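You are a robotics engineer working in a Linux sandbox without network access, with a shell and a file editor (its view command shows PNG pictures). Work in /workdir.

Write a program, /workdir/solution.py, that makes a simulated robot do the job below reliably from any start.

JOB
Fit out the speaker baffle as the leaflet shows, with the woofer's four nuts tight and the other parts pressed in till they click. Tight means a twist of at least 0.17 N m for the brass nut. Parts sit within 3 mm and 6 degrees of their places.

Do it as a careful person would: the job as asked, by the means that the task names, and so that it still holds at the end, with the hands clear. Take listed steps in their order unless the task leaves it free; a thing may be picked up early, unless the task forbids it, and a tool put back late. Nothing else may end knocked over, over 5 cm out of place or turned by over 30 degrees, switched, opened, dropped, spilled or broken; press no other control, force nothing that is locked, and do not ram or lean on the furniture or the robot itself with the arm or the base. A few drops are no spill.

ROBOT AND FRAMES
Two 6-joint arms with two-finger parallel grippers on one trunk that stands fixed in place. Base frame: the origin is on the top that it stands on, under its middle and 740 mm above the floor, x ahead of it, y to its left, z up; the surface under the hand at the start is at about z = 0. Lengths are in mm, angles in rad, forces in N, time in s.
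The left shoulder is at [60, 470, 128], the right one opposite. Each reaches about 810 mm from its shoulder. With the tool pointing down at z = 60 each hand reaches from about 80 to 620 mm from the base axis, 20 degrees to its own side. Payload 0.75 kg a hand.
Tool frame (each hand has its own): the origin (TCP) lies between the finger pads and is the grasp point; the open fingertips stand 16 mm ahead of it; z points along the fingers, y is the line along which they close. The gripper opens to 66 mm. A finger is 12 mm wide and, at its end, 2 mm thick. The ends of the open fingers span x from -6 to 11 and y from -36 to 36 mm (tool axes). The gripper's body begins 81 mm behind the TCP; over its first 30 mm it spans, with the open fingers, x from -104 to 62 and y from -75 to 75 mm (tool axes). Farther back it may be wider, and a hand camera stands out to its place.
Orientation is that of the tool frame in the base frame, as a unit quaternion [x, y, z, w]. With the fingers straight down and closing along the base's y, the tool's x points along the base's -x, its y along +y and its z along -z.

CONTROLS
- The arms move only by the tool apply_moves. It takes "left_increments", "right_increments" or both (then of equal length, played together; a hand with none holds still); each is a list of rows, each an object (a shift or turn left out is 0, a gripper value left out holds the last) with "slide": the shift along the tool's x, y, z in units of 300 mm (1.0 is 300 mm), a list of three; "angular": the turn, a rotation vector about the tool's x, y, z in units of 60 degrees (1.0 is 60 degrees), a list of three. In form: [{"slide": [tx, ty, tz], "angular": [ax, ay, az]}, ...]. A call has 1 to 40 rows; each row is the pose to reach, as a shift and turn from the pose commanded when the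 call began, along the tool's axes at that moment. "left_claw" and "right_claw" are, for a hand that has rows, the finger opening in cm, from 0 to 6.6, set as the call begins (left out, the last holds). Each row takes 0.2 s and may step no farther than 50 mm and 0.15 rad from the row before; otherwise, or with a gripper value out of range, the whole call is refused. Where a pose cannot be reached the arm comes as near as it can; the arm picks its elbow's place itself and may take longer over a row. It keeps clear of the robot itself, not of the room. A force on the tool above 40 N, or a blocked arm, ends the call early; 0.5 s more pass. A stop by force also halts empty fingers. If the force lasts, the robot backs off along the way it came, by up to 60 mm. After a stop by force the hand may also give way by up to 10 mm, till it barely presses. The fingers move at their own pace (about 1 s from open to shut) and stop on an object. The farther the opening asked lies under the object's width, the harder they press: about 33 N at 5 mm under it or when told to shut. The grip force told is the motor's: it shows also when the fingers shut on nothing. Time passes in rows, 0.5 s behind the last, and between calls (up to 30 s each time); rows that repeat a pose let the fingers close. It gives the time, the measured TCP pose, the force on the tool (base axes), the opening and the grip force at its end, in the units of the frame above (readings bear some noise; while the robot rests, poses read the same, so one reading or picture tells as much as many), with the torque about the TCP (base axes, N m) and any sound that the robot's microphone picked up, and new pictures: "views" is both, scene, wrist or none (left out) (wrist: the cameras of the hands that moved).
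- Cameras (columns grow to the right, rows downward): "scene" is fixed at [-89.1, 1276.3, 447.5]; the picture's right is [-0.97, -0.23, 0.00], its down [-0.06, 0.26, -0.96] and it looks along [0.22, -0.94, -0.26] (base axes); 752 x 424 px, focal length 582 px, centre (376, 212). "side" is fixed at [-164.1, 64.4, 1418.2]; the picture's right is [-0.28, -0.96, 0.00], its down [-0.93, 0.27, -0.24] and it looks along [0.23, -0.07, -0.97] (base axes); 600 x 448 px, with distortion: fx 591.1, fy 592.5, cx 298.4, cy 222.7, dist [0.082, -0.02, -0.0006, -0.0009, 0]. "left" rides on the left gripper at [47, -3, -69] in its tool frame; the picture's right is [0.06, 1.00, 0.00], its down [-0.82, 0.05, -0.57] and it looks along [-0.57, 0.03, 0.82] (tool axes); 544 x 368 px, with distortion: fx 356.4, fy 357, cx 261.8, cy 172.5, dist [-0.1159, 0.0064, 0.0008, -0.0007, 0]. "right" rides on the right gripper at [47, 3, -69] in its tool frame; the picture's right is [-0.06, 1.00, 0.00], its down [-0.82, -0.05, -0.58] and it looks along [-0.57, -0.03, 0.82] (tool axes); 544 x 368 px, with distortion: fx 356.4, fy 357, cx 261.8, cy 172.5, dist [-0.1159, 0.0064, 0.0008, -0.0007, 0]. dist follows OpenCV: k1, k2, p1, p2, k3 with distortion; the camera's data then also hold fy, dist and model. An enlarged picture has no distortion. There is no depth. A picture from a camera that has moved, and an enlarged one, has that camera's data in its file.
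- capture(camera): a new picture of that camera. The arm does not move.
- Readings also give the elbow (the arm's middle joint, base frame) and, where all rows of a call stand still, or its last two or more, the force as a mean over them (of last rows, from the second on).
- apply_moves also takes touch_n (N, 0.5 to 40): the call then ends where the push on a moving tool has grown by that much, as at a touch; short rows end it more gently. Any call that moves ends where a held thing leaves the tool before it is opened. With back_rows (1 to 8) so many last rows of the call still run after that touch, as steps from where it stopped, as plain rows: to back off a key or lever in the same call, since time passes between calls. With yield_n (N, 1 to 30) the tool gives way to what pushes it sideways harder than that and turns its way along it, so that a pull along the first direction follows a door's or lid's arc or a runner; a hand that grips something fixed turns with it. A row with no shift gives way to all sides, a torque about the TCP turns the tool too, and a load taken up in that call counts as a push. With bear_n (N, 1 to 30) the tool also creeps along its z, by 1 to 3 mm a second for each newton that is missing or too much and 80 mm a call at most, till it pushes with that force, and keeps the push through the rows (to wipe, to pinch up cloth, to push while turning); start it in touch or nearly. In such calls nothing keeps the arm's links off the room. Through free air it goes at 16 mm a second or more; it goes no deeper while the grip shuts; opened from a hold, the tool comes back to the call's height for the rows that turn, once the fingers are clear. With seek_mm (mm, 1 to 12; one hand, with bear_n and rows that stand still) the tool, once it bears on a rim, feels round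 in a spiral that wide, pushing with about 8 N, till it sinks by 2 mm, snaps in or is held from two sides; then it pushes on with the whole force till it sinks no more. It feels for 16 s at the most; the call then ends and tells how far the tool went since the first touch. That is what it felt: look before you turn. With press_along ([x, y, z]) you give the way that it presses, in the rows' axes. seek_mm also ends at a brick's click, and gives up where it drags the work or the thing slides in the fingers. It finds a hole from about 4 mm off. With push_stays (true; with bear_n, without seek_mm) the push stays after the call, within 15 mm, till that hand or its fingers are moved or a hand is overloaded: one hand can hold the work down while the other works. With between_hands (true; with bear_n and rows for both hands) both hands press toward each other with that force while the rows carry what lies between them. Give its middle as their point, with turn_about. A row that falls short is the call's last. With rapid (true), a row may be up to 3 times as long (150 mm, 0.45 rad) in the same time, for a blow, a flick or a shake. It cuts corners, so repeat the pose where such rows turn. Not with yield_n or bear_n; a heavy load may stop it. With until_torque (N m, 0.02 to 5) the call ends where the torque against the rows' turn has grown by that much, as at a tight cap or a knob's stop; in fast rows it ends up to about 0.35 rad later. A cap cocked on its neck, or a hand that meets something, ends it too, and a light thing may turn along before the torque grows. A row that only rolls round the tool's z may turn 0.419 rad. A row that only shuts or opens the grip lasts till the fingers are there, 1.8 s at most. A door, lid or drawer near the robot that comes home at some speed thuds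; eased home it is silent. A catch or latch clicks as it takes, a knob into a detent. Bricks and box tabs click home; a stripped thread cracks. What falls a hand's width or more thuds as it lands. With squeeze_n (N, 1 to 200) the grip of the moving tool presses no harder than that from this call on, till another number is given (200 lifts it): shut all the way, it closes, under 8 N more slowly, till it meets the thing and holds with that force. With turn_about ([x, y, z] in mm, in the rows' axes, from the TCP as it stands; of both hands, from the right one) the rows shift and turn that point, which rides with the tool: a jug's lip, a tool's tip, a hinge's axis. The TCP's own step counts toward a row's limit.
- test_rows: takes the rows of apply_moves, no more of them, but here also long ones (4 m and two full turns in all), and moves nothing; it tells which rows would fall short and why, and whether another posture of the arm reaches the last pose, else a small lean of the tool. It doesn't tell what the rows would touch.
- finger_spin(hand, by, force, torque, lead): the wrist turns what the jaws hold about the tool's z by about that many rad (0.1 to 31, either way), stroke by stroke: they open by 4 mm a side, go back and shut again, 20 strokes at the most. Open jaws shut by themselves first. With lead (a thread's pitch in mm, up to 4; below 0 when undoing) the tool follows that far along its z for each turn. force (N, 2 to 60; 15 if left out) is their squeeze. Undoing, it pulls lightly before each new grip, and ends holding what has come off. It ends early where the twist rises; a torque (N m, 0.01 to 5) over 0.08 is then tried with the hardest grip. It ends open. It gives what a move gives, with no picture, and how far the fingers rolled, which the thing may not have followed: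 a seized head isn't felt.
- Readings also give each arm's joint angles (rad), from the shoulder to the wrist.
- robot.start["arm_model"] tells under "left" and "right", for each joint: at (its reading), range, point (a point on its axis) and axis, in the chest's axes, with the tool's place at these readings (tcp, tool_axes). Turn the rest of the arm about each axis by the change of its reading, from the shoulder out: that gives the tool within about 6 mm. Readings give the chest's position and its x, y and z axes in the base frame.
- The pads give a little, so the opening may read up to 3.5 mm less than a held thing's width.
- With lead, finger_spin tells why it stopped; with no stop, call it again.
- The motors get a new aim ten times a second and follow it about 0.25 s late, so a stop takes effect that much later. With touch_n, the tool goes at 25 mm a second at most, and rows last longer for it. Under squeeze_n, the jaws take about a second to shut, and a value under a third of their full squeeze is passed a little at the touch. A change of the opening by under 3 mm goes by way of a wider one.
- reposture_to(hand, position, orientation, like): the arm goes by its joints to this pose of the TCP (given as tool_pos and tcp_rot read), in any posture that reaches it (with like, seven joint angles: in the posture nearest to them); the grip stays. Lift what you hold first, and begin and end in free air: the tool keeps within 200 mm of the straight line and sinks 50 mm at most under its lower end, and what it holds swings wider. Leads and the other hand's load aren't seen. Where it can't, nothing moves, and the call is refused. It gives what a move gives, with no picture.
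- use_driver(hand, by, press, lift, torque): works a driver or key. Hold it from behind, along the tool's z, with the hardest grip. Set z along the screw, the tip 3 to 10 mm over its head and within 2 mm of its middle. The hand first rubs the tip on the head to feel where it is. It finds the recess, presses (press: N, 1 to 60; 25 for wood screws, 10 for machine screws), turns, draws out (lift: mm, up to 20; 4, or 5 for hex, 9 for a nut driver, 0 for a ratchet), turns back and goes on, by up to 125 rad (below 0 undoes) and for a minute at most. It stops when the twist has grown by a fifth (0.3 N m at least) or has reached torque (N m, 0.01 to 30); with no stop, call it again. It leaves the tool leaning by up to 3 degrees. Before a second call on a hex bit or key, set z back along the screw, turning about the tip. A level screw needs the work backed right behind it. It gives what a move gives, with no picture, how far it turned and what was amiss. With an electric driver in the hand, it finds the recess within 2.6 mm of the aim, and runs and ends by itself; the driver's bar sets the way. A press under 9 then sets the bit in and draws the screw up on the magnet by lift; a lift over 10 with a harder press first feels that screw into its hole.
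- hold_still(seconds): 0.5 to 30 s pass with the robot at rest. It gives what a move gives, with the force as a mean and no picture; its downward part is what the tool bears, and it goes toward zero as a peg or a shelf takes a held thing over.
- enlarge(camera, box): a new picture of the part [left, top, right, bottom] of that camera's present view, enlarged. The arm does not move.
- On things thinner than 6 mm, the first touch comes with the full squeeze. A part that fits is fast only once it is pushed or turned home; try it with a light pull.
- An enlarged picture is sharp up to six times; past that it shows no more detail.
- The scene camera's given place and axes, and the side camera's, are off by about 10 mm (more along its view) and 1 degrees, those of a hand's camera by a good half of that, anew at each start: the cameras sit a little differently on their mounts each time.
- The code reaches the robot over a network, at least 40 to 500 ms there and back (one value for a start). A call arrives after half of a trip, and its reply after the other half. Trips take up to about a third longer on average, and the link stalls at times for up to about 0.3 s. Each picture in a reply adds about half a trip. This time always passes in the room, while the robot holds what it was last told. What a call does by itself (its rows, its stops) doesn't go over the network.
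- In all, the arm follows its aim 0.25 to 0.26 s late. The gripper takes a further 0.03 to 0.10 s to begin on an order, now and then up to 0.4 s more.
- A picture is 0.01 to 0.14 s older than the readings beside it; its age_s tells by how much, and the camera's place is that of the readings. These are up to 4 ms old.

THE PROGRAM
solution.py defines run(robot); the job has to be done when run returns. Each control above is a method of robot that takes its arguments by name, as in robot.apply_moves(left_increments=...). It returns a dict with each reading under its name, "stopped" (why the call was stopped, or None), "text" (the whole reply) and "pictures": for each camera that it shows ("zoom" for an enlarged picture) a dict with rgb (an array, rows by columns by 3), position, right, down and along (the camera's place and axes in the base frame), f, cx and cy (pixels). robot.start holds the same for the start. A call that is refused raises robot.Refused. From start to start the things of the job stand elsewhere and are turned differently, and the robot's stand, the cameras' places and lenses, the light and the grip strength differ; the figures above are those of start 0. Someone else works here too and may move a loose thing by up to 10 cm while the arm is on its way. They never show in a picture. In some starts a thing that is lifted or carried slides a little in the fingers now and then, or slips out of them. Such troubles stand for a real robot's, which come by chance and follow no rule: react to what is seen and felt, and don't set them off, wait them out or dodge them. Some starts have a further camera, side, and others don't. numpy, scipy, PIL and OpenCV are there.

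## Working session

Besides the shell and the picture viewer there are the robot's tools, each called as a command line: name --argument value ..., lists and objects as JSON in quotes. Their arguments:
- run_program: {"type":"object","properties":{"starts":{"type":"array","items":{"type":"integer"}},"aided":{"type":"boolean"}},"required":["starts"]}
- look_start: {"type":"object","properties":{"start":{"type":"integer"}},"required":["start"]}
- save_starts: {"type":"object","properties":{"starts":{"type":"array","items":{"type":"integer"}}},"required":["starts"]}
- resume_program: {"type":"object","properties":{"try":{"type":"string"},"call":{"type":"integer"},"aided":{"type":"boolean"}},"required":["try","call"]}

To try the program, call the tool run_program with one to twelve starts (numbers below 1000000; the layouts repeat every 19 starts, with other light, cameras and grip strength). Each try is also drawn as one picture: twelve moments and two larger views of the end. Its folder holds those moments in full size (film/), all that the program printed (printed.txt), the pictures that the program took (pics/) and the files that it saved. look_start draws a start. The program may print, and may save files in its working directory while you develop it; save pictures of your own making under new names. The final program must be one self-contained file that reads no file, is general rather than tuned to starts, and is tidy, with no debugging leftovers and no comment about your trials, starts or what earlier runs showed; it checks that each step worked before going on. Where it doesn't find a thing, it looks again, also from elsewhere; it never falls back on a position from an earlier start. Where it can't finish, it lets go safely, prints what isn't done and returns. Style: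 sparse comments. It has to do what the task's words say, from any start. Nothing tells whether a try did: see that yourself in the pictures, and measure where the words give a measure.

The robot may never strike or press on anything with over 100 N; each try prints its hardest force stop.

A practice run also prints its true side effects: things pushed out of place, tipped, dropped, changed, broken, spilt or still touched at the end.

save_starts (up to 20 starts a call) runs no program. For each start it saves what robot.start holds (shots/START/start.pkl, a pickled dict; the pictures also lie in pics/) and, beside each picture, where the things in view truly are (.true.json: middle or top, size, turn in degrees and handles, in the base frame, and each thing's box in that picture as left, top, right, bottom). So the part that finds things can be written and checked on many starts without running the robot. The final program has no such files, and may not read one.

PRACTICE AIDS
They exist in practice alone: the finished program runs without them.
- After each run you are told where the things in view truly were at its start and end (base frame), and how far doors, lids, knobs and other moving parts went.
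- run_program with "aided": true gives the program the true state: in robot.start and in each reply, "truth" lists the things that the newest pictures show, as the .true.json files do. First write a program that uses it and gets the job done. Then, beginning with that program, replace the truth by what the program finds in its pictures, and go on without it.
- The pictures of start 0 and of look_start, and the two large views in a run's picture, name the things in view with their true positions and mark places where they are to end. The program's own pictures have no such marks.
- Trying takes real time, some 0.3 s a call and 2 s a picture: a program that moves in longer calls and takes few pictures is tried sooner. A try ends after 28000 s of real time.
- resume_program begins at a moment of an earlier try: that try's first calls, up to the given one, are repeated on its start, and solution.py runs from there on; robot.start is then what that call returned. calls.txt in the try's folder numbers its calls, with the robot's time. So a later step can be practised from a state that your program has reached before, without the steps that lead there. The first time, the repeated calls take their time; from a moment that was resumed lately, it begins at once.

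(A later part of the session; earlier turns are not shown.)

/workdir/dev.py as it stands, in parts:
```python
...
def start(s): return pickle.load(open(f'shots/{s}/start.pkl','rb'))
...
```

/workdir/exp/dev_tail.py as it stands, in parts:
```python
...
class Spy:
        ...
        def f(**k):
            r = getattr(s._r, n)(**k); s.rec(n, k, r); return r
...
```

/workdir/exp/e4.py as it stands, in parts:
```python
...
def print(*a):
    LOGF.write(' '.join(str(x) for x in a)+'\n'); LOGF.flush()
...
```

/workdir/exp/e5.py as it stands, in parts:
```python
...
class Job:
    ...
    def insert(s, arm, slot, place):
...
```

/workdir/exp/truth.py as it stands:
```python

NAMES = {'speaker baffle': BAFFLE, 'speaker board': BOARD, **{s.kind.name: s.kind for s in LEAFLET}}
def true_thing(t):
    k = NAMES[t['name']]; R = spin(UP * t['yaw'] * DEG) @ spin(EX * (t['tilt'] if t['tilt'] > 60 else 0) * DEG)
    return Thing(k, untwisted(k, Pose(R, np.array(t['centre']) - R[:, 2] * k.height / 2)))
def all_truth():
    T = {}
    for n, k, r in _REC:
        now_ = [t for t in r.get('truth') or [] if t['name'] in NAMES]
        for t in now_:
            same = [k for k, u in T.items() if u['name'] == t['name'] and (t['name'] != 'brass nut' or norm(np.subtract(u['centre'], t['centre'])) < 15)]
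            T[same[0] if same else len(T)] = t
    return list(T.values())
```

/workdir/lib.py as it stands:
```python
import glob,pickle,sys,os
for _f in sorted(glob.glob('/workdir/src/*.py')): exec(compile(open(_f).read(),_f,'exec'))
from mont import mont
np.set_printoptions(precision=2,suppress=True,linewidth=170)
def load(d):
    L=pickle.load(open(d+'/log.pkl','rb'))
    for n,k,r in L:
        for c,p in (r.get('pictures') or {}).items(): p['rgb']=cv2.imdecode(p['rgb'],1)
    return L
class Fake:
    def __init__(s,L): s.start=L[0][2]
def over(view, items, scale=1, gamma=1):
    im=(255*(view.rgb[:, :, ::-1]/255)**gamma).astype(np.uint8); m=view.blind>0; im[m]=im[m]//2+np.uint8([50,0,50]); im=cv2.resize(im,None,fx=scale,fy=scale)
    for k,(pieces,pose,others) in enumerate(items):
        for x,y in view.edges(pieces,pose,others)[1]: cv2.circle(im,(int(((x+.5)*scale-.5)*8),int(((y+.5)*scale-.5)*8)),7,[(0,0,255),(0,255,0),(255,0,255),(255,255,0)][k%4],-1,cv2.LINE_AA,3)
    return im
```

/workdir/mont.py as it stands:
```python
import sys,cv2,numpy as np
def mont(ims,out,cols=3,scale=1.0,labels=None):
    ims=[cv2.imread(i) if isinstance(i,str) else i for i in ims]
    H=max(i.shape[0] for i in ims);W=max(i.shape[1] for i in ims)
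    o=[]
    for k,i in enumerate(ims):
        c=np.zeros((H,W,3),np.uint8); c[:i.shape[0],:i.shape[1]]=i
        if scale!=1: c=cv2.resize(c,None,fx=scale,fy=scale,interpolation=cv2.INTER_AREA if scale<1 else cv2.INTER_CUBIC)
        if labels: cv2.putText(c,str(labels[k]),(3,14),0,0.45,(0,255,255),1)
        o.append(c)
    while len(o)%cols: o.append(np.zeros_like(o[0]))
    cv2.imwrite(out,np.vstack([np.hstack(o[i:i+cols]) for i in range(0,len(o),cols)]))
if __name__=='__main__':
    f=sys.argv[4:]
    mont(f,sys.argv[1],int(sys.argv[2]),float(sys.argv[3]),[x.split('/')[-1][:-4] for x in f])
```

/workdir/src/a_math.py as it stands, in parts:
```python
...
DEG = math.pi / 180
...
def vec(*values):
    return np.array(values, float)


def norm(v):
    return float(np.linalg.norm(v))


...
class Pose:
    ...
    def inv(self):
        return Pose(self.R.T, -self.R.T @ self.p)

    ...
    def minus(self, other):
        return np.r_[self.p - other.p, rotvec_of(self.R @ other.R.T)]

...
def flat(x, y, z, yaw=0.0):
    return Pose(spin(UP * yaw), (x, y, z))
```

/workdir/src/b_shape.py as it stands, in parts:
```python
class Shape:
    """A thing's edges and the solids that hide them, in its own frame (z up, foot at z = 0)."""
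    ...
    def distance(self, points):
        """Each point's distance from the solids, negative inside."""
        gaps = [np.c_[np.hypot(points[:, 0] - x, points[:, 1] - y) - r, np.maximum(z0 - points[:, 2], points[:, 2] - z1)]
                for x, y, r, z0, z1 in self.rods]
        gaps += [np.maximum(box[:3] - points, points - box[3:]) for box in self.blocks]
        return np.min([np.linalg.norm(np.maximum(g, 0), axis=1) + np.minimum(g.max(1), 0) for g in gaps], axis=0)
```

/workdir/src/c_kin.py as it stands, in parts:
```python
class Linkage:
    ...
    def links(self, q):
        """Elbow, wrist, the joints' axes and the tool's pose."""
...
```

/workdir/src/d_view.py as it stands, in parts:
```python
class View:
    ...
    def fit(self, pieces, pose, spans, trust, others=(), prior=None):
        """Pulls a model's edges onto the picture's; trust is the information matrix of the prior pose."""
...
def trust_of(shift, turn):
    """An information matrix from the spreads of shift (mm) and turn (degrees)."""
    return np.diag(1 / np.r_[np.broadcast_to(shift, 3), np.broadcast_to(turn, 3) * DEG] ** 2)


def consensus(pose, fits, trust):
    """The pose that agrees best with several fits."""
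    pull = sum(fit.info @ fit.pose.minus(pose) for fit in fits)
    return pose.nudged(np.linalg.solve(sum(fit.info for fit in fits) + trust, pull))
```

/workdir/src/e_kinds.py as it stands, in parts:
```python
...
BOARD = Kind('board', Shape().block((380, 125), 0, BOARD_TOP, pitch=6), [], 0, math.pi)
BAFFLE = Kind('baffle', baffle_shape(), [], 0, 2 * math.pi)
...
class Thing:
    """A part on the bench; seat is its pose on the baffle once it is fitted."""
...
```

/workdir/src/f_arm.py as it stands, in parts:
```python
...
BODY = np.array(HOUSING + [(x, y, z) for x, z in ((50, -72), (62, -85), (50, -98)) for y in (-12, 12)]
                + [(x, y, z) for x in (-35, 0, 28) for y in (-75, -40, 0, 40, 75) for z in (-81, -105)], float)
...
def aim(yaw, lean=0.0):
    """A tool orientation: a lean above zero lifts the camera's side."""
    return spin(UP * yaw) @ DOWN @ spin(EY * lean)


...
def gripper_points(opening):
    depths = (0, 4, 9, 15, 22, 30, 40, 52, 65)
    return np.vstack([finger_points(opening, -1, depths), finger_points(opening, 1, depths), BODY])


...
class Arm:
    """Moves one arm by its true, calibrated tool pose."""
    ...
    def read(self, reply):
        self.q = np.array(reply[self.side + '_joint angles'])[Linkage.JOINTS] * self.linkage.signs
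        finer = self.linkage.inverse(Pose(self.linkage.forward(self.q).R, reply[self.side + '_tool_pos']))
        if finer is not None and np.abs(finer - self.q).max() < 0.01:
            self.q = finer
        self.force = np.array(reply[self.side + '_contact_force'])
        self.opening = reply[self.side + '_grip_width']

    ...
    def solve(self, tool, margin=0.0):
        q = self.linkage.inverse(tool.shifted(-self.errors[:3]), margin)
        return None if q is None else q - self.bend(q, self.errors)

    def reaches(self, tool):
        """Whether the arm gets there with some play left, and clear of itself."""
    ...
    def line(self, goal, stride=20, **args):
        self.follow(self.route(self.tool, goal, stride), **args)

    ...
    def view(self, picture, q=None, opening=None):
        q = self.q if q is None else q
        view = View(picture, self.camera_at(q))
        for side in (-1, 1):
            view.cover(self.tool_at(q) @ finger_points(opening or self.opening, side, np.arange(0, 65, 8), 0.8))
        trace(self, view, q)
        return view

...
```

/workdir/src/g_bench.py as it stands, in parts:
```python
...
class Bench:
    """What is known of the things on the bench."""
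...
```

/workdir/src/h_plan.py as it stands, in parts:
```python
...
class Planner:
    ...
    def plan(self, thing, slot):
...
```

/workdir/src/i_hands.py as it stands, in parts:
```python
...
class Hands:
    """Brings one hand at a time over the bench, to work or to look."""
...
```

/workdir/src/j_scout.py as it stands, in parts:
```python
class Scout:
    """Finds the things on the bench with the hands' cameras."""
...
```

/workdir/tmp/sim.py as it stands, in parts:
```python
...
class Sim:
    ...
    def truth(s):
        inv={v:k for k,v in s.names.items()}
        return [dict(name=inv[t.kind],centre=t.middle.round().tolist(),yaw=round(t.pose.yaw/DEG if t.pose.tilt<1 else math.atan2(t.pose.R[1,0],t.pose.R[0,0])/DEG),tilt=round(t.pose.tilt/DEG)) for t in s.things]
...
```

```bash
cd /workdir && cat > tmp/sc.py <<'EOF'
import sys,re; sys.path.insert(0,'/workdir')
from lib import *
S=[x for d in sorted(glob.glob('runs/010_*/self.pkl')) for x in pickle.load(open(d,'rb'))]
class R: start=pickle.load(open('shots/0/start.pkl','rb'))
A={s:Arm(R,s) for s in ('left','right')}
rs=[260]+list(range(220,50,-10)); out=[]
for side,h,roll,lean,z,t in S:
    m=re.search(r'\(row (\d+): (.*?); short by ([\d.]+)',t); a=A[side]
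    if not m: lim,why=55,'none'
    else: lim,why=rs[int(m[1])-1]+float(m[3]),m[2][-12:]
    pose=lambda r:Pose(aim(h+roll,lean*DEG),a.linkage.shoulder*(1,1,0)+(r*math.cos(h),r*math.sin(h),z))
    B=Bench(list(A.values()))
    mine=next((r for r in range(260,50,-2) if not a.reaches(pose(r)) or B.fixtures.distance(pose(r)@gripper_points(40.)).min()<0),50)
    T=pose(lim); P=T@BODY; d=np.hypot(*(P-a.linkage.shoulder)[:,:2].T)
    wr=a.linkage.links(a.solve(T))[1] if a.solve(T) is not None else np.zeros(3)
    out.append((roll,lean,z,lim,mine,why,d.min(),P[d.argmin(),2],np.hypot(*(T@vec(0,0,-81)-a.linkage.shoulder)[:2]),np.hypot(*(wr-a.linkage.shoulder)[:2])))
seen=set()
for o in sorted(out,key=lambda o:(abs(o[0]),o[1],o[2])):
    k=(abs(o[0]),o[1],o[2])
    if k not in seen: print('roll %.1f lean %d z %d lim %d mine %d %s | d %d at z %d, palm %d wrist %d'%o,'<<' if o[3]>o[4] else '')
    seen.add(k)
EOF
python3 tmp/sc.py
```

```text
roll 0.0 lean -24 z 12 lim 199 mine 260 robot's body | d 108 at z 64, palm 166 wrist 118 
roll 0.0 lean -24 z 60 lim 147 mine 154 robot's body | d 57 at z 112, palm 114 wrist 66 
roll 0.0 lean -24 z 110 lim 86 mine 154 this posture | d 12 at z 179, palm 53 wrist 4 
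roll 0.0 lean -12 z 12 lim 187 mine 142 robot's body | d 109 at z 82, palm 170 wrist 146 <<
roll 0.0 lean -12 z 30 lim 148 mine 142 robot's body | d 70 at z 100, palm 131 wrist 107 <<
roll 0.0 lean -12 z 60 lim 130 mine 142 robot's body | d 53 at z 130, palm 113 wrist 89 
roll 0.0 lean -12 z 110 lim 68 mine 98 robot's body | d 12 at z 195, palm 51 wrist 26 
roll 0.0 lean 0 z 12 lim 166 mine 124 robot's body | d 104 at z 97, palm 166 wrist 167 <<
roll 0.0 lean 0 z 30 lim 134 mine 124 robot's body | d 72 at z 115, palm 134 wrist 135 <<
roll 0.0 lean 0 z 60 lim 128 mine 124 robot's body | d 67 at z 145, palm 128 wrist 128 <<
roll 0.0 lean 0 z 110 lim 72 mine 82 robot's body | d 15 at z 195, palm 72 wrist 72 
roll 0.0 lean 12 z 12 lim 122 mine 108 robot's body | d 79 at z 108, palm 138 wrist 164 <<
roll 0.0 lean 12 z 30 lim 125 mine 106 robot's body | d 82 at z 126, palm 141 wrist 167 <<
roll 0.0 lean 12 z 110 lim 72 mine 72 robot's body | d 31 at z 206, palm 88 wrist 113 
roll 0.0 lean 24 z 12 lim 119 mine 112 robot's body | d 97 at z 114, palm 151 wrist 201 <<
roll 0.0 lean 24 z 30 lim 121 mine 84 robot's body | d 99 at z 132, palm 153 wrist 203 <<
roll 0.0 lean 24 z 60 lim 124 mine 84 robot's body | d 102 at z 162, palm 156 wrist 206 <<
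roll 0.0 lean 24 z 110 lim 75 mine 76 robot's body | d 54 at z 212, palm 107 wrist 156 
roll 0.7 lean -24 z 12 lim 194 mine 164 robot's body | d 94 at z 96, palm 170 wrist 142 <<
roll -0.7 lean -24 z 30 lim 185 mine 164 robot's body | d 85 at z 114, palm 161 wrist 134 <<
roll 0.7 lean -24 z 60 lim 164 mine 164 robot's body | d 64 at z 144, palm 140 wrist 115 
roll 0.7 lean -24 z 110 lim 125 mine 126 robot's body | d 27 at z 194, palm 102 wrist 82 
roll 0.7 lean -12 z 12 lim 170 mine 144 robot's body | d 87 at z 108, palm 157 wrist 141 <<
roll 0.7 lean -12 z 30 lim 180 mine 144 robot's body | d 97 at z 126, palm 167 wrist 151 <<
roll -0.7 lean -12 z 60 lim 164 mine 144 robot's body | d 82 at z 156, palm 151 wrist 135 <<
roll 0.7 lean -12 z 110 lim 102 mine 118 robot's body | d 30 at z 206, palm 89 wrist 75 
roll -0.7 lean 0 z 12 lim 163 mine 122 robot's body | d 101 at z 93, palm 163 wrist 164 <<
roll -0.7 lean 0 z 30 lim 170 mine 120 robot's body | d 107 at z 111, palm 170 wrist 171 <<
roll 0.7 lean 0 z 60 lim 153 mine 120 robot's body | d 92 at z 141, palm 152 wrist 153 <<
roll 0.7 lean 0 z 110 lim 91 mine 108 robot's body | d 44 at z 191, palm 90 wrist 91 
roll 0.7 lean 12 z 30 lim 158 mine 102 robot's body | d 113 at z 115, palm 171 wrist 192 <<
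roll 0.7 lean 12 z 60 lim 152 mine 102 robot's body | d 108 at z 145, palm 165 wrist 186 <<
roll 0.7 lean 12 z 110 lim 92 mine 96 robot's body | d 54 at z 206, palm 105 wrist 127 
roll 0.7 lean 24 z 12 lim 140 mine 124 robot's body | d 115 at z 97, palm 166 wrist 209 <<
roll -0.7 lean 24 z 30 lim 152 mine 90 robot's body | d 125 at z 115, palm 178 wrist 221 <<
roll -0.7 lean 24 z 60 lim 148 mine 90 robot's body | d 122 at z 145, palm 174 wrist 217 <<
roll 0.7 lean 24 z 110 lim 97 mine 90 robot's body | d 72 at z 212, palm 124 wrist 168 <<
roll 1.6 lean -24 z 12 lim 189 mine 138 robot's body | d 114 at z 100, palm 191 wrist 206 <<
roll -1.6 lean -24 z 30 lim 173 mine 138 robot's body | d 98 at z 118, palm 176 wrist 192 <<
roll -1.6 lean -24 z 60 lim 165 mine 138 robot's body | d 90 at z 148, palm 168 wrist 184 <<
roll -1.6 lean -24 z 110 lim 107 mine 114 robot's body | d 32 at z 198, palm 111 wrist 134 
roll 1.6 lean -12 z 12 lim 185 mine 138 robot's body | d 110 at z 121, palm 185 wrist 190 <<
roll 1.6 lean -12 z 30 lim 172 mine 138 robot's body | d 97 at z 139, palm 172 wrist 177 <<
roll 1.6 lean -12 z 60 lim 165 mine 138 robot's body | d 90 at z 169, palm 165 wrist 171 <<
roll -1.6 lean -12 z 110 lim 105 mine 114 robot's body | d 32 at z 219, palm 106 wrist 113 
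roll -1.6 lean 0 z 12 lim 172 mine 138 robot's body | d 97 at z 93, palm 172 wrist 173 <<
roll -1.6 lean 0 z 30 lim 173 mine 138 robot's body | d 98 at z 111, palm 173 wrist 174 <<
roll -1.6 lean 0 z 60 lim 167 mine 138 robot's body | d 92 at z 141, palm 167 wrist 167 <<
roll 1.6 lean 0 z 110 lim 103 mine 114 robot's body | d 28 at z 191, palm 102 wrist 103 
roll 1.6 lean 12 z 12 lim 185 mine 138 robot's body | d 110 at z 120, palm 185 wrist 190 <<
roll -1.6 lean 12 z 30 lim 167 mine 138 robot's body | d 92 at z 138, palm 167 wrist 173 <<
roll -1.6 lean 12 z 60 lim 164 mine 138 robot's body | d 89 at z 168, palm 164 wrist 170 <<
roll -1.6 lean 12 z 110 lim 104 mine 114 robot's body | d 29 at z 218, palm 105 wrist 112 
roll -1.6 lean 24 z 12 lim 179 mine 138 robot's body | d 104 at z 97, palm 182 wrist 197 <<
roll -1.6 lean 24 z 30 lim 171 mine 138 robot's body | d 96 at z 115, palm 174 wrist 190 <<
roll 1.6 lean 24 z 60 lim 160 mine 138 robot's body | d 85 at z 145, palm 163 wrist 180 <<
roll -1.6 lean 24 z 110 lim 106 mine 114 robot's body | d 31 at z 195, palm 111 wrist 134 
roll -2.3 lean -24 z 12 lim 157 mine 122 robot's body | d 103 at z 167, palm 180 wrist 220 <<
roll -2.3 lean -24 z 30 lim 154 mine 114 robot's body | d 100 at z 185, palm 177 wrist 217 <<
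roll -2.3 lean -24 z 60 lim 154 mine 96 robot's body | d 100 at z 215, palm 177 wrist 217 <<
roll -2.3 lean -24 z 110 lim 95 mine 96 robot's body | d 46 at z 265, palm 119 wrist 161 
roll 2.3 lean -12 z 12 lim 157 mine 122 robot's body | d 94 at z 151, palm 168 wrist 188 <<
roll 2.3 lean -12 z 30 lim 156 mine 120 robot's body | d 93 at z 169, palm 167 wrist 187 <<
roll 2.3 lean -12 z 60 lim 146 mine 120 robot's body | d 85 at z 199, palm 157 wrist 177 <<
roll 2.3 lean -12 z 110 lim 91 mine 106 robot's body | d 43 at z 196, palm 102 wrist 123 
roll 2.3 lean 0 z 12 lim 176 mine 138 robot's body | d 99 at z 93, palm 176 wrist 177 <<
roll 2.3 lean 0 z 30 lim 161 mine 138 robot's body | d 85 at z 111, palm 160 wrist 162 <<
roll 2.3 lean 0 z 60 lim 334 mine 138 he shoulder) | d 248 at z 178, palm 333 wrist 334 <<
roll -2.3 lean 0 z 110 lim 92 mine 116 robot's body | d 27 at z 191, palm 92 wrist 92 
roll -2.3 lean 12 z 12 lim 185 mine 156 robot's body | d 92 at z 107, palm 174 wrist 161 <<
roll 2.3 lean 12 z 30 lim 185 mine 156 robot's body | d 92 at z 125, palm 174 wrist 161 <<
roll -2.3 lean 12 z 60 lim 167 mine 156 robot's body | d 74 at z 155, palm 156 wrist 143 <<
roll 2.3 lean 12 z 110 lim 94 mine 124 robot's body | d 8 at z 205, palm 83 wrist 73 
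roll -2.3 lean 24 z 12 lim 204 mine 170 robot's body | d 98 at z 93, palm 183 wrist 162 <<
roll 2.3 lean 24 z 30 lim 348 mine 170 he shoulder) | d 242 at z 111, palm 326 wrist 301 <<
roll 2.3 lean 24 z 60 lim 170 mine 170 robot's body | d 64 at z 141, palm 150 wrist 131 
roll -2.3 lean 24 z 110 lim 124 mine 164 robot's body | d 19 at z 191, palm 104 wrist 92 
```

```bash
cd /workdir && cat >> tmp/sc.py <<'EOF'
print('----')
rows=[]
for side,h,roll,lean,z,t in S:
    m=re.search(r'\(row (\d+): (.*?); short by ([\d.]+)',t)
    if m and 'body' in m[2]: rows.append((h,roll,lean,z,rs[int(m[1])-1]+float(m[3]),side))
rr=np.arange(260,50,-2.)
def limit(row,cyl):
    h,roll,lean,z,lim,side=row; P=gripper_points(66.)@aim(roll,lean*DEG).T+(0,0,z)
    best=50
    for r0,h0 in cyl:
        Q=P[(P[:,2]<h0)&(abs(P[:,1])<r0)]
        if len(Q): best=max(best,(np.sqrt(r0**2-Q[:,1]**2)-Q[:,0]).max())
    return best
res=[]
for r0 in range(96,125,4):
  for h0 in range(60,125,10):
    for r1,h1 in itertools.product((60,70,80,90),(140,160,180)):
        e=np.array([limit(x,[(r0,h0),(r1,h1)])-x[4] for x in rows]); res.append((np.sqrt((e**2).mean()),r0,h0,r1,h1,np.percentile(e,[2,10,50,90])))
for x in sorted(res,key=lambda x:x[0])[:5]: print(x)
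_,r0,h0,r1,h1,_=min(res,key=lambda x:x[0])
for x in sorted(rows,key=lambda x:(x[2],x[3])):
    if x[1]==0 and x[3]<100: print(x[5][0],round(x[0],1),x[2:5],round(limit(x,[(r0,h0),(r1,h1)])))
L=load('runs/009_start10')
for i,(n,k,r) in enumerate(L):
    if 'would meet' in r['text']: print(i,[l for l in r['text'].split('\n') if 'meet' in l or 'command' in l],r['right_tool_pos'])
EOF
python3 tmp/sc.py | sed -n '/----/,$p' | cut -c1-330 | head -50
```

```text
----
(np.float64(6.886525337031982), 116, 80, 60, 140, array([-9.53, -5.75,  1.93, 11.11]))
(np.float64(6.946375442607228), 112, 80, 60, 140, array([-12.  ,  -8.55,  -1.46,   8.46]))
(np.float64(6.998372792798931), 112, 90, 60, 140, array([-10.43,  -6.54,   1.01,  10.22]))
(np.float64(7.404071814071157), 108, 90, 60, 140, array([-12.08, -10.06,  -2.54,   8.51]))
(np.float64(7.4277894969017515), 116, 70, 60, 140, array([-13.  ,  -8.69,  -0.34,   8.55]))
l 1.1 (np.int64(-24), np.int64(12), 199.0) 207
l 0.9 (np.int64(-24), np.int64(12), 205.0) 207
l -1.0 (np.int64(-24), np.int64(60), 147.0) 150
l -1.1 (np.int64(-12), np.int64(12), 187.0) 179
l -1.0 (np.int64(-12), np.int64(30), 148.0) 142
l 0.3 (np.int64(-12), np.int64(30), 146.0) 142
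l 0.2 (np.int64(-12), np.int64(30), 148.0) 142
l -0.8 (np.int64(-12), np.int64(60), 130.0) 137
l -0.8 (np.int64(0), np.int64(12), 166.0) 132
l -0.6 (np.int64(0), np.int64(12), 134.0) 132
l -0.6 (np.int64(0), np.int64(30), 134.0) 132
l -0.9 (np.int64(0), np.int64(30), 136.0) 132
l -0.5 (np.int64(0), np.int64(30), 135.0) 132
l 0.2 (np.int64(0), np.int64(60), 128.0) 125
l -0.6 (np.int64(12), np.int64(12), 122.0) 123
l 1.1 (np.int64(12), np.int64(30), 125.0) 123
l -1.2 (np.int64(12), np.int64(30), 124.0) 123
l 0.9 (np.int64(12), np.int64(30), 125.0) 123
l -0.9 (np.int64(24), np.int64(12), 119.0) 126
l -1.1 (np.int64(24), np.int64(30), 121.0) 126
l 0.6 (np.int64(24), np.int64(60), 124.0) 126
l 0.9 (np.int64(24), np.int64(60), 126.0) 126
132 ["right hand out of reach, approached as far as the arm can: row 34 (row 34: the arm would meet the robot's body; short by 12.0 mm and 0.017 rad)"] [96.3, -568.3, 109.1]
134 ["right hand out of reach, approached as far as the arm can: row 1 (row 1: the arm would meet the robot's body; short by 17.0 mm and 0.035 rad)"] [95.9, -568.5, 108.5]
136 ["right hand out of reach, approached as far as the arm can: row 1 (row 1: the arm would meet the robot's body; short by 6.0 mm and 0.017 rad)"] [95.9, -568.3, 108.3]
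137 ["right hand out of reach, approached as far as the arm can: row 1 (row 1: the arm would meet the robot's body; short by 7.0 mm and 0.017 rad)"] [96.0, -568.7, 108.0]
138 ["right hand out of reach, approached as far as the arm can: row 1 (row 1: the arm would meet the robot's body; short by 8.0 mm and 0.017 rad)"] [96.2, -568.7, 107.9]
139 ["right hand out of reach, approached as far as the arm can: row 1 (row 1: the arm would meet the robot's body; short by 7.0 mm and 0.017 rad)"] [96.2, -568.5, 107.8]
140 ["right hand out of reach, approached as far as the arm can: row 1 (row 1: the arm would meet the robot's body; short by 6.0 mm and 0.017 rad)"] [96.1, -568.3, 107.6]
141 ["right hand out of reach, approached as far as the arm can: row 1 (row 1: the arm would meet the robot's body; short by 8.0 mm and 0.017 rad)"] [96.1, -568.2, 107.5]
142 ["right hand out of reach, approached as far as the arm can: row 1 (row 1: the arm would meet the robot's body; short by 8.0 mm and 0.017 rad)"] [96.1, -568.2, 107.3]
143 ["right hand out of reach, approached as far as the arm can: row 1 (row 1: the arm would meet the robot's body; short by 8.0 mm and 0.017 rad)"] [96.0, -568.1, 107.2]
144 ["right hand out of reach, approached as far as the arm can: row 1 (row 1: the arm would meet the robot's body; short by 7.0 mm and 0.017 rad)"] [96.0, -568.0, 107.1]
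```

```bash
cd /workdir && cat > tmp/ds.py <<'EOF'
import sys,time; sys.path.insert(0,'/workdir')
import lib
from lib import *
lib.trace=lib.draw=lambda *a:None
lib.log=lambda *a:None
exec(open('/workdir/exp/truth.py').read(),lib.__dict__); NAMES=lib.NAMES; true_thing=lib.true_thing
class Data:
    def __init__(s,d):
        s.L=L=load(d); V=pickle.load(open(d+'/views.pkl','rb')); k=next(i for i,v in enumerate(V) if 'survey' in v); S=V[k]; s.n=S['survey']
        s.arms={x:Arm(Fake(L),x) for x in('left','right')}
        for x,a in s.arms.items(): a.errors=S['errors'][x]; a.opening=66
        s.bench=Bench(list(s.arms.values())); s.bench.baffle=Thing(BAFFLE,Pose(*S['baffle'])); s.bench.board=Thing(BOARD,Pose(*S['board']))
        s.views=[]
        for i,(n,kw,r) in enumerate(L[:s.n]):
            if n=='capture':
                a=s.arms[kw['camera']]; a.read(L[i-1][2]); s.views.append(a.view(r['pictures'][a.side]))
        lib._REC=L[:s.n]; s.T=lib.all_truth(); b=next(t for t in s.T if t['name']=='speaker board'); s.gauge=s.bench.board.pose@flat(*b['centre'][:2],0,b['yaw']*DEG).inv()
        s.close=[]
        for v in V[k+1:]:
            if 'of' in v:
                a=s.arms[v['side']]; r=L[v['i']][2]; p=list(r['pictures'].values())[0]; c=[t for t in r['truth'] if NAMES.get(t['name']) and NAMES[t['name']].name==v['of'][0]]
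                t=min(c,key=lambda t:norm(v['of'][1]-t['centre'])) if c else None
                if t and norm(v['of'][1]-t['centre'])<10: s.close.append((a.view(p,v['q']),t))
        s.scout=Scout(Hands(list(s.arms.values()),s.bench))
    def thing(s,t): th=true_thing(t); th.pose=s.gauge@th.pose; return th
RUNS=[d for d in sorted(glob.glob('/workdir/runs/010_*')) if not d.endswith('start0')]
EOF
cat > tmp/d1.py <<'EOF'
import sys; sys.path.insert(0,'/workdir/tmp')
from ds import *
ims=[]
for d in sys.argv[1:]:
    D=Data('runs/010_start'+d); c=D.bench.board.pose@vec(0,0,20); S=[];Wt=[]
    for v in D.views:
        im,seen=v.plan(v.rgb.astype(np.float32),c,300,2); st=np.arange(-300,301)*2; off=np.hypot(c[0]+st-v.pose.p[0],(c[1]+st-v.pose.p[1])[:,None])/(v.pose.p[2]-20)
        w=seen*np.exp(-(off/.45)**2)*(off<1); S.append(im*w[...,None]); Wt.append(w)
    m=sum(S)/(sum(Wt)[...,None]+1e-6); n=sum(w>0 for w in Wt)
    m=np.where((n==1)[...,None],m*(1,.8,1),m)
    ims.append(np.ascontiguousarray(m.astype(np.uint8)[:,110:440,::-1].transpose(1,0,2)[::-1,::-1]))
mont(ims,'tmp/m.jpg',2,1.25)
EOF
python3 tmp/d1.py 1 2 9 15 16 18
```

```text
(no output)
```

View /workdir/tmp/m.jpg

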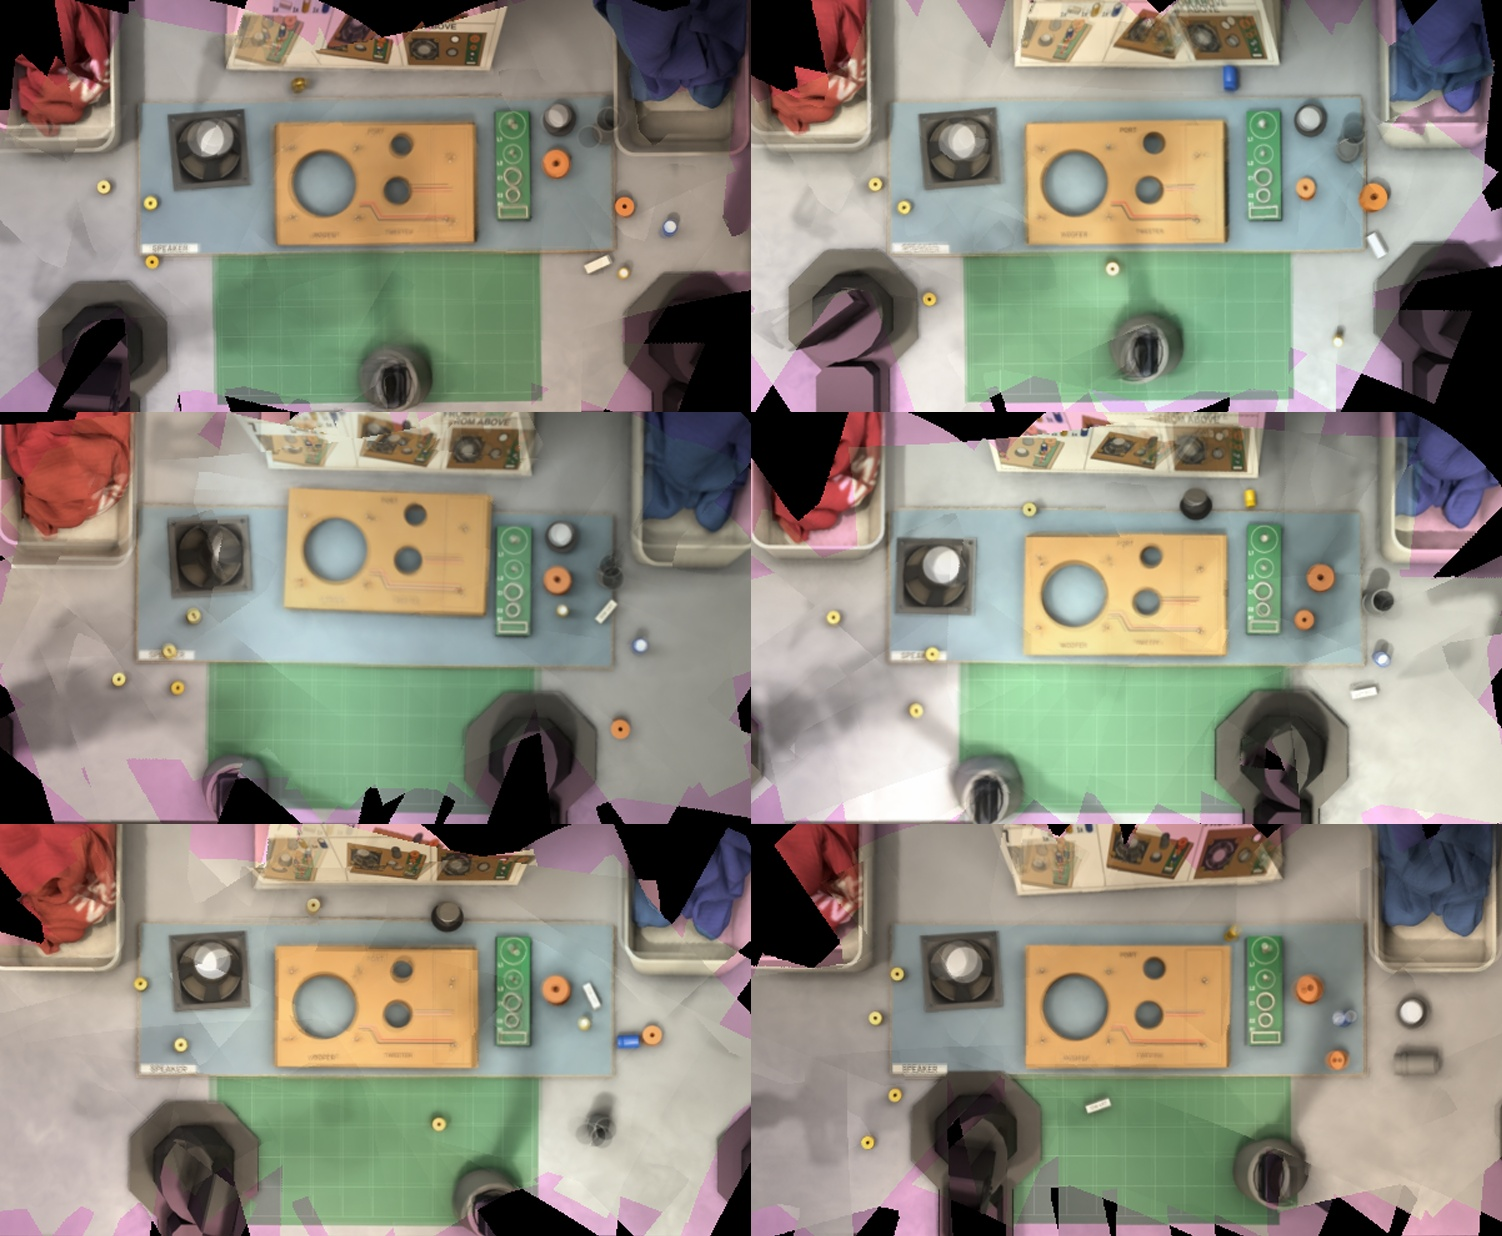

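```bash
cd /workdir && cat > tmp/l1.py <<'EOF'
import sys; sys.path.insert(0,'/workdir/tmp')
from ds import *
ims=[]
for d in RUNS[:6]:
    D=Data(d); t=[t for n,k,r in D.L for t in (r.get('truth') or []) if t['name']=='speaker leaflet'][0]
    P=D.gauge@flat(*t['centre'][:2],0,t['yaw']*DEG)@flat(0,-96.5,0); o=[]
    for lean in (24,27,30,33,36,39):
        top=vec(0,math.sin(lean*DEG),math.cos(lean*DEG))*300; sh=Shape().line((-210,0,1),(210,0,1),5)
        for x in(-210,210): sh.line((x,0,0),top+(x,0,0),5)
        F=[v.fit([(sh,Pose())],P,(8,5,3),trust_of((3,3,1),(.1,.1,.5))) for v in D.views]
        o.append('%d: %.2f'%(lean,sum(f.share*f.count for f in F)/sum(f.count for f in F)))
        if lean==30:
            k=np.argsort([-f.count for f in F])[0]; ims.append(over(D.views[k],[([(sh,Pose())],F[k].pose,())])); c=consensus(P,F,trust_of(20,2)).minus(P)
    print(d[-7:],o,c)
mont(ims,'tmp/m.jpg',3,.8)
EOF
python3 tmp/l1.py
```

```text
_start1 ['24: 0.79', '27: 0.85', '30: 0.91', '33: 0.84', '36: 0.81', '39: 0.78'] [ 1.05 -0.8   3.33  0.   -0.01  0.01]
start10 ['24: 0.72', '27: 0.79', '30: 0.89', '33: 0.79', '36: 0.72', '39: 0.69'] [ 1.36  0.52  1.52  0.01 -0.02  0.  ]
start11 ['24: 0.82', '27: 0.87', '30: 0.92', '33: 0.86', '36: 0.83', '39: 0.79'] [ 2.41  0.08  2.24  0.   -0.02  0.  ]
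start14 ['24: 0.80', '27: 0.85', '30: 0.90', '33: 0.84', '36: 0.82', '39: 0.77'] [ 1.4  -0.75  3.04 -0.01 -0.01 -0.01]
start15 ['24: 0.75', '27: 0.82', '30: 0.90', '33: 0.80', '36: 0.76', '39: 0.72'] [ 1.76 -0.22  2.24  0.   -0.03  0.01]
start16 ['24: 0.73', '27: 0.80', '30: 0.89', '33: 0.76', '36: 0.73', '39: 0.71'] [ 0.94 -0.91  2.34  0.   -0.01  0.01]
```

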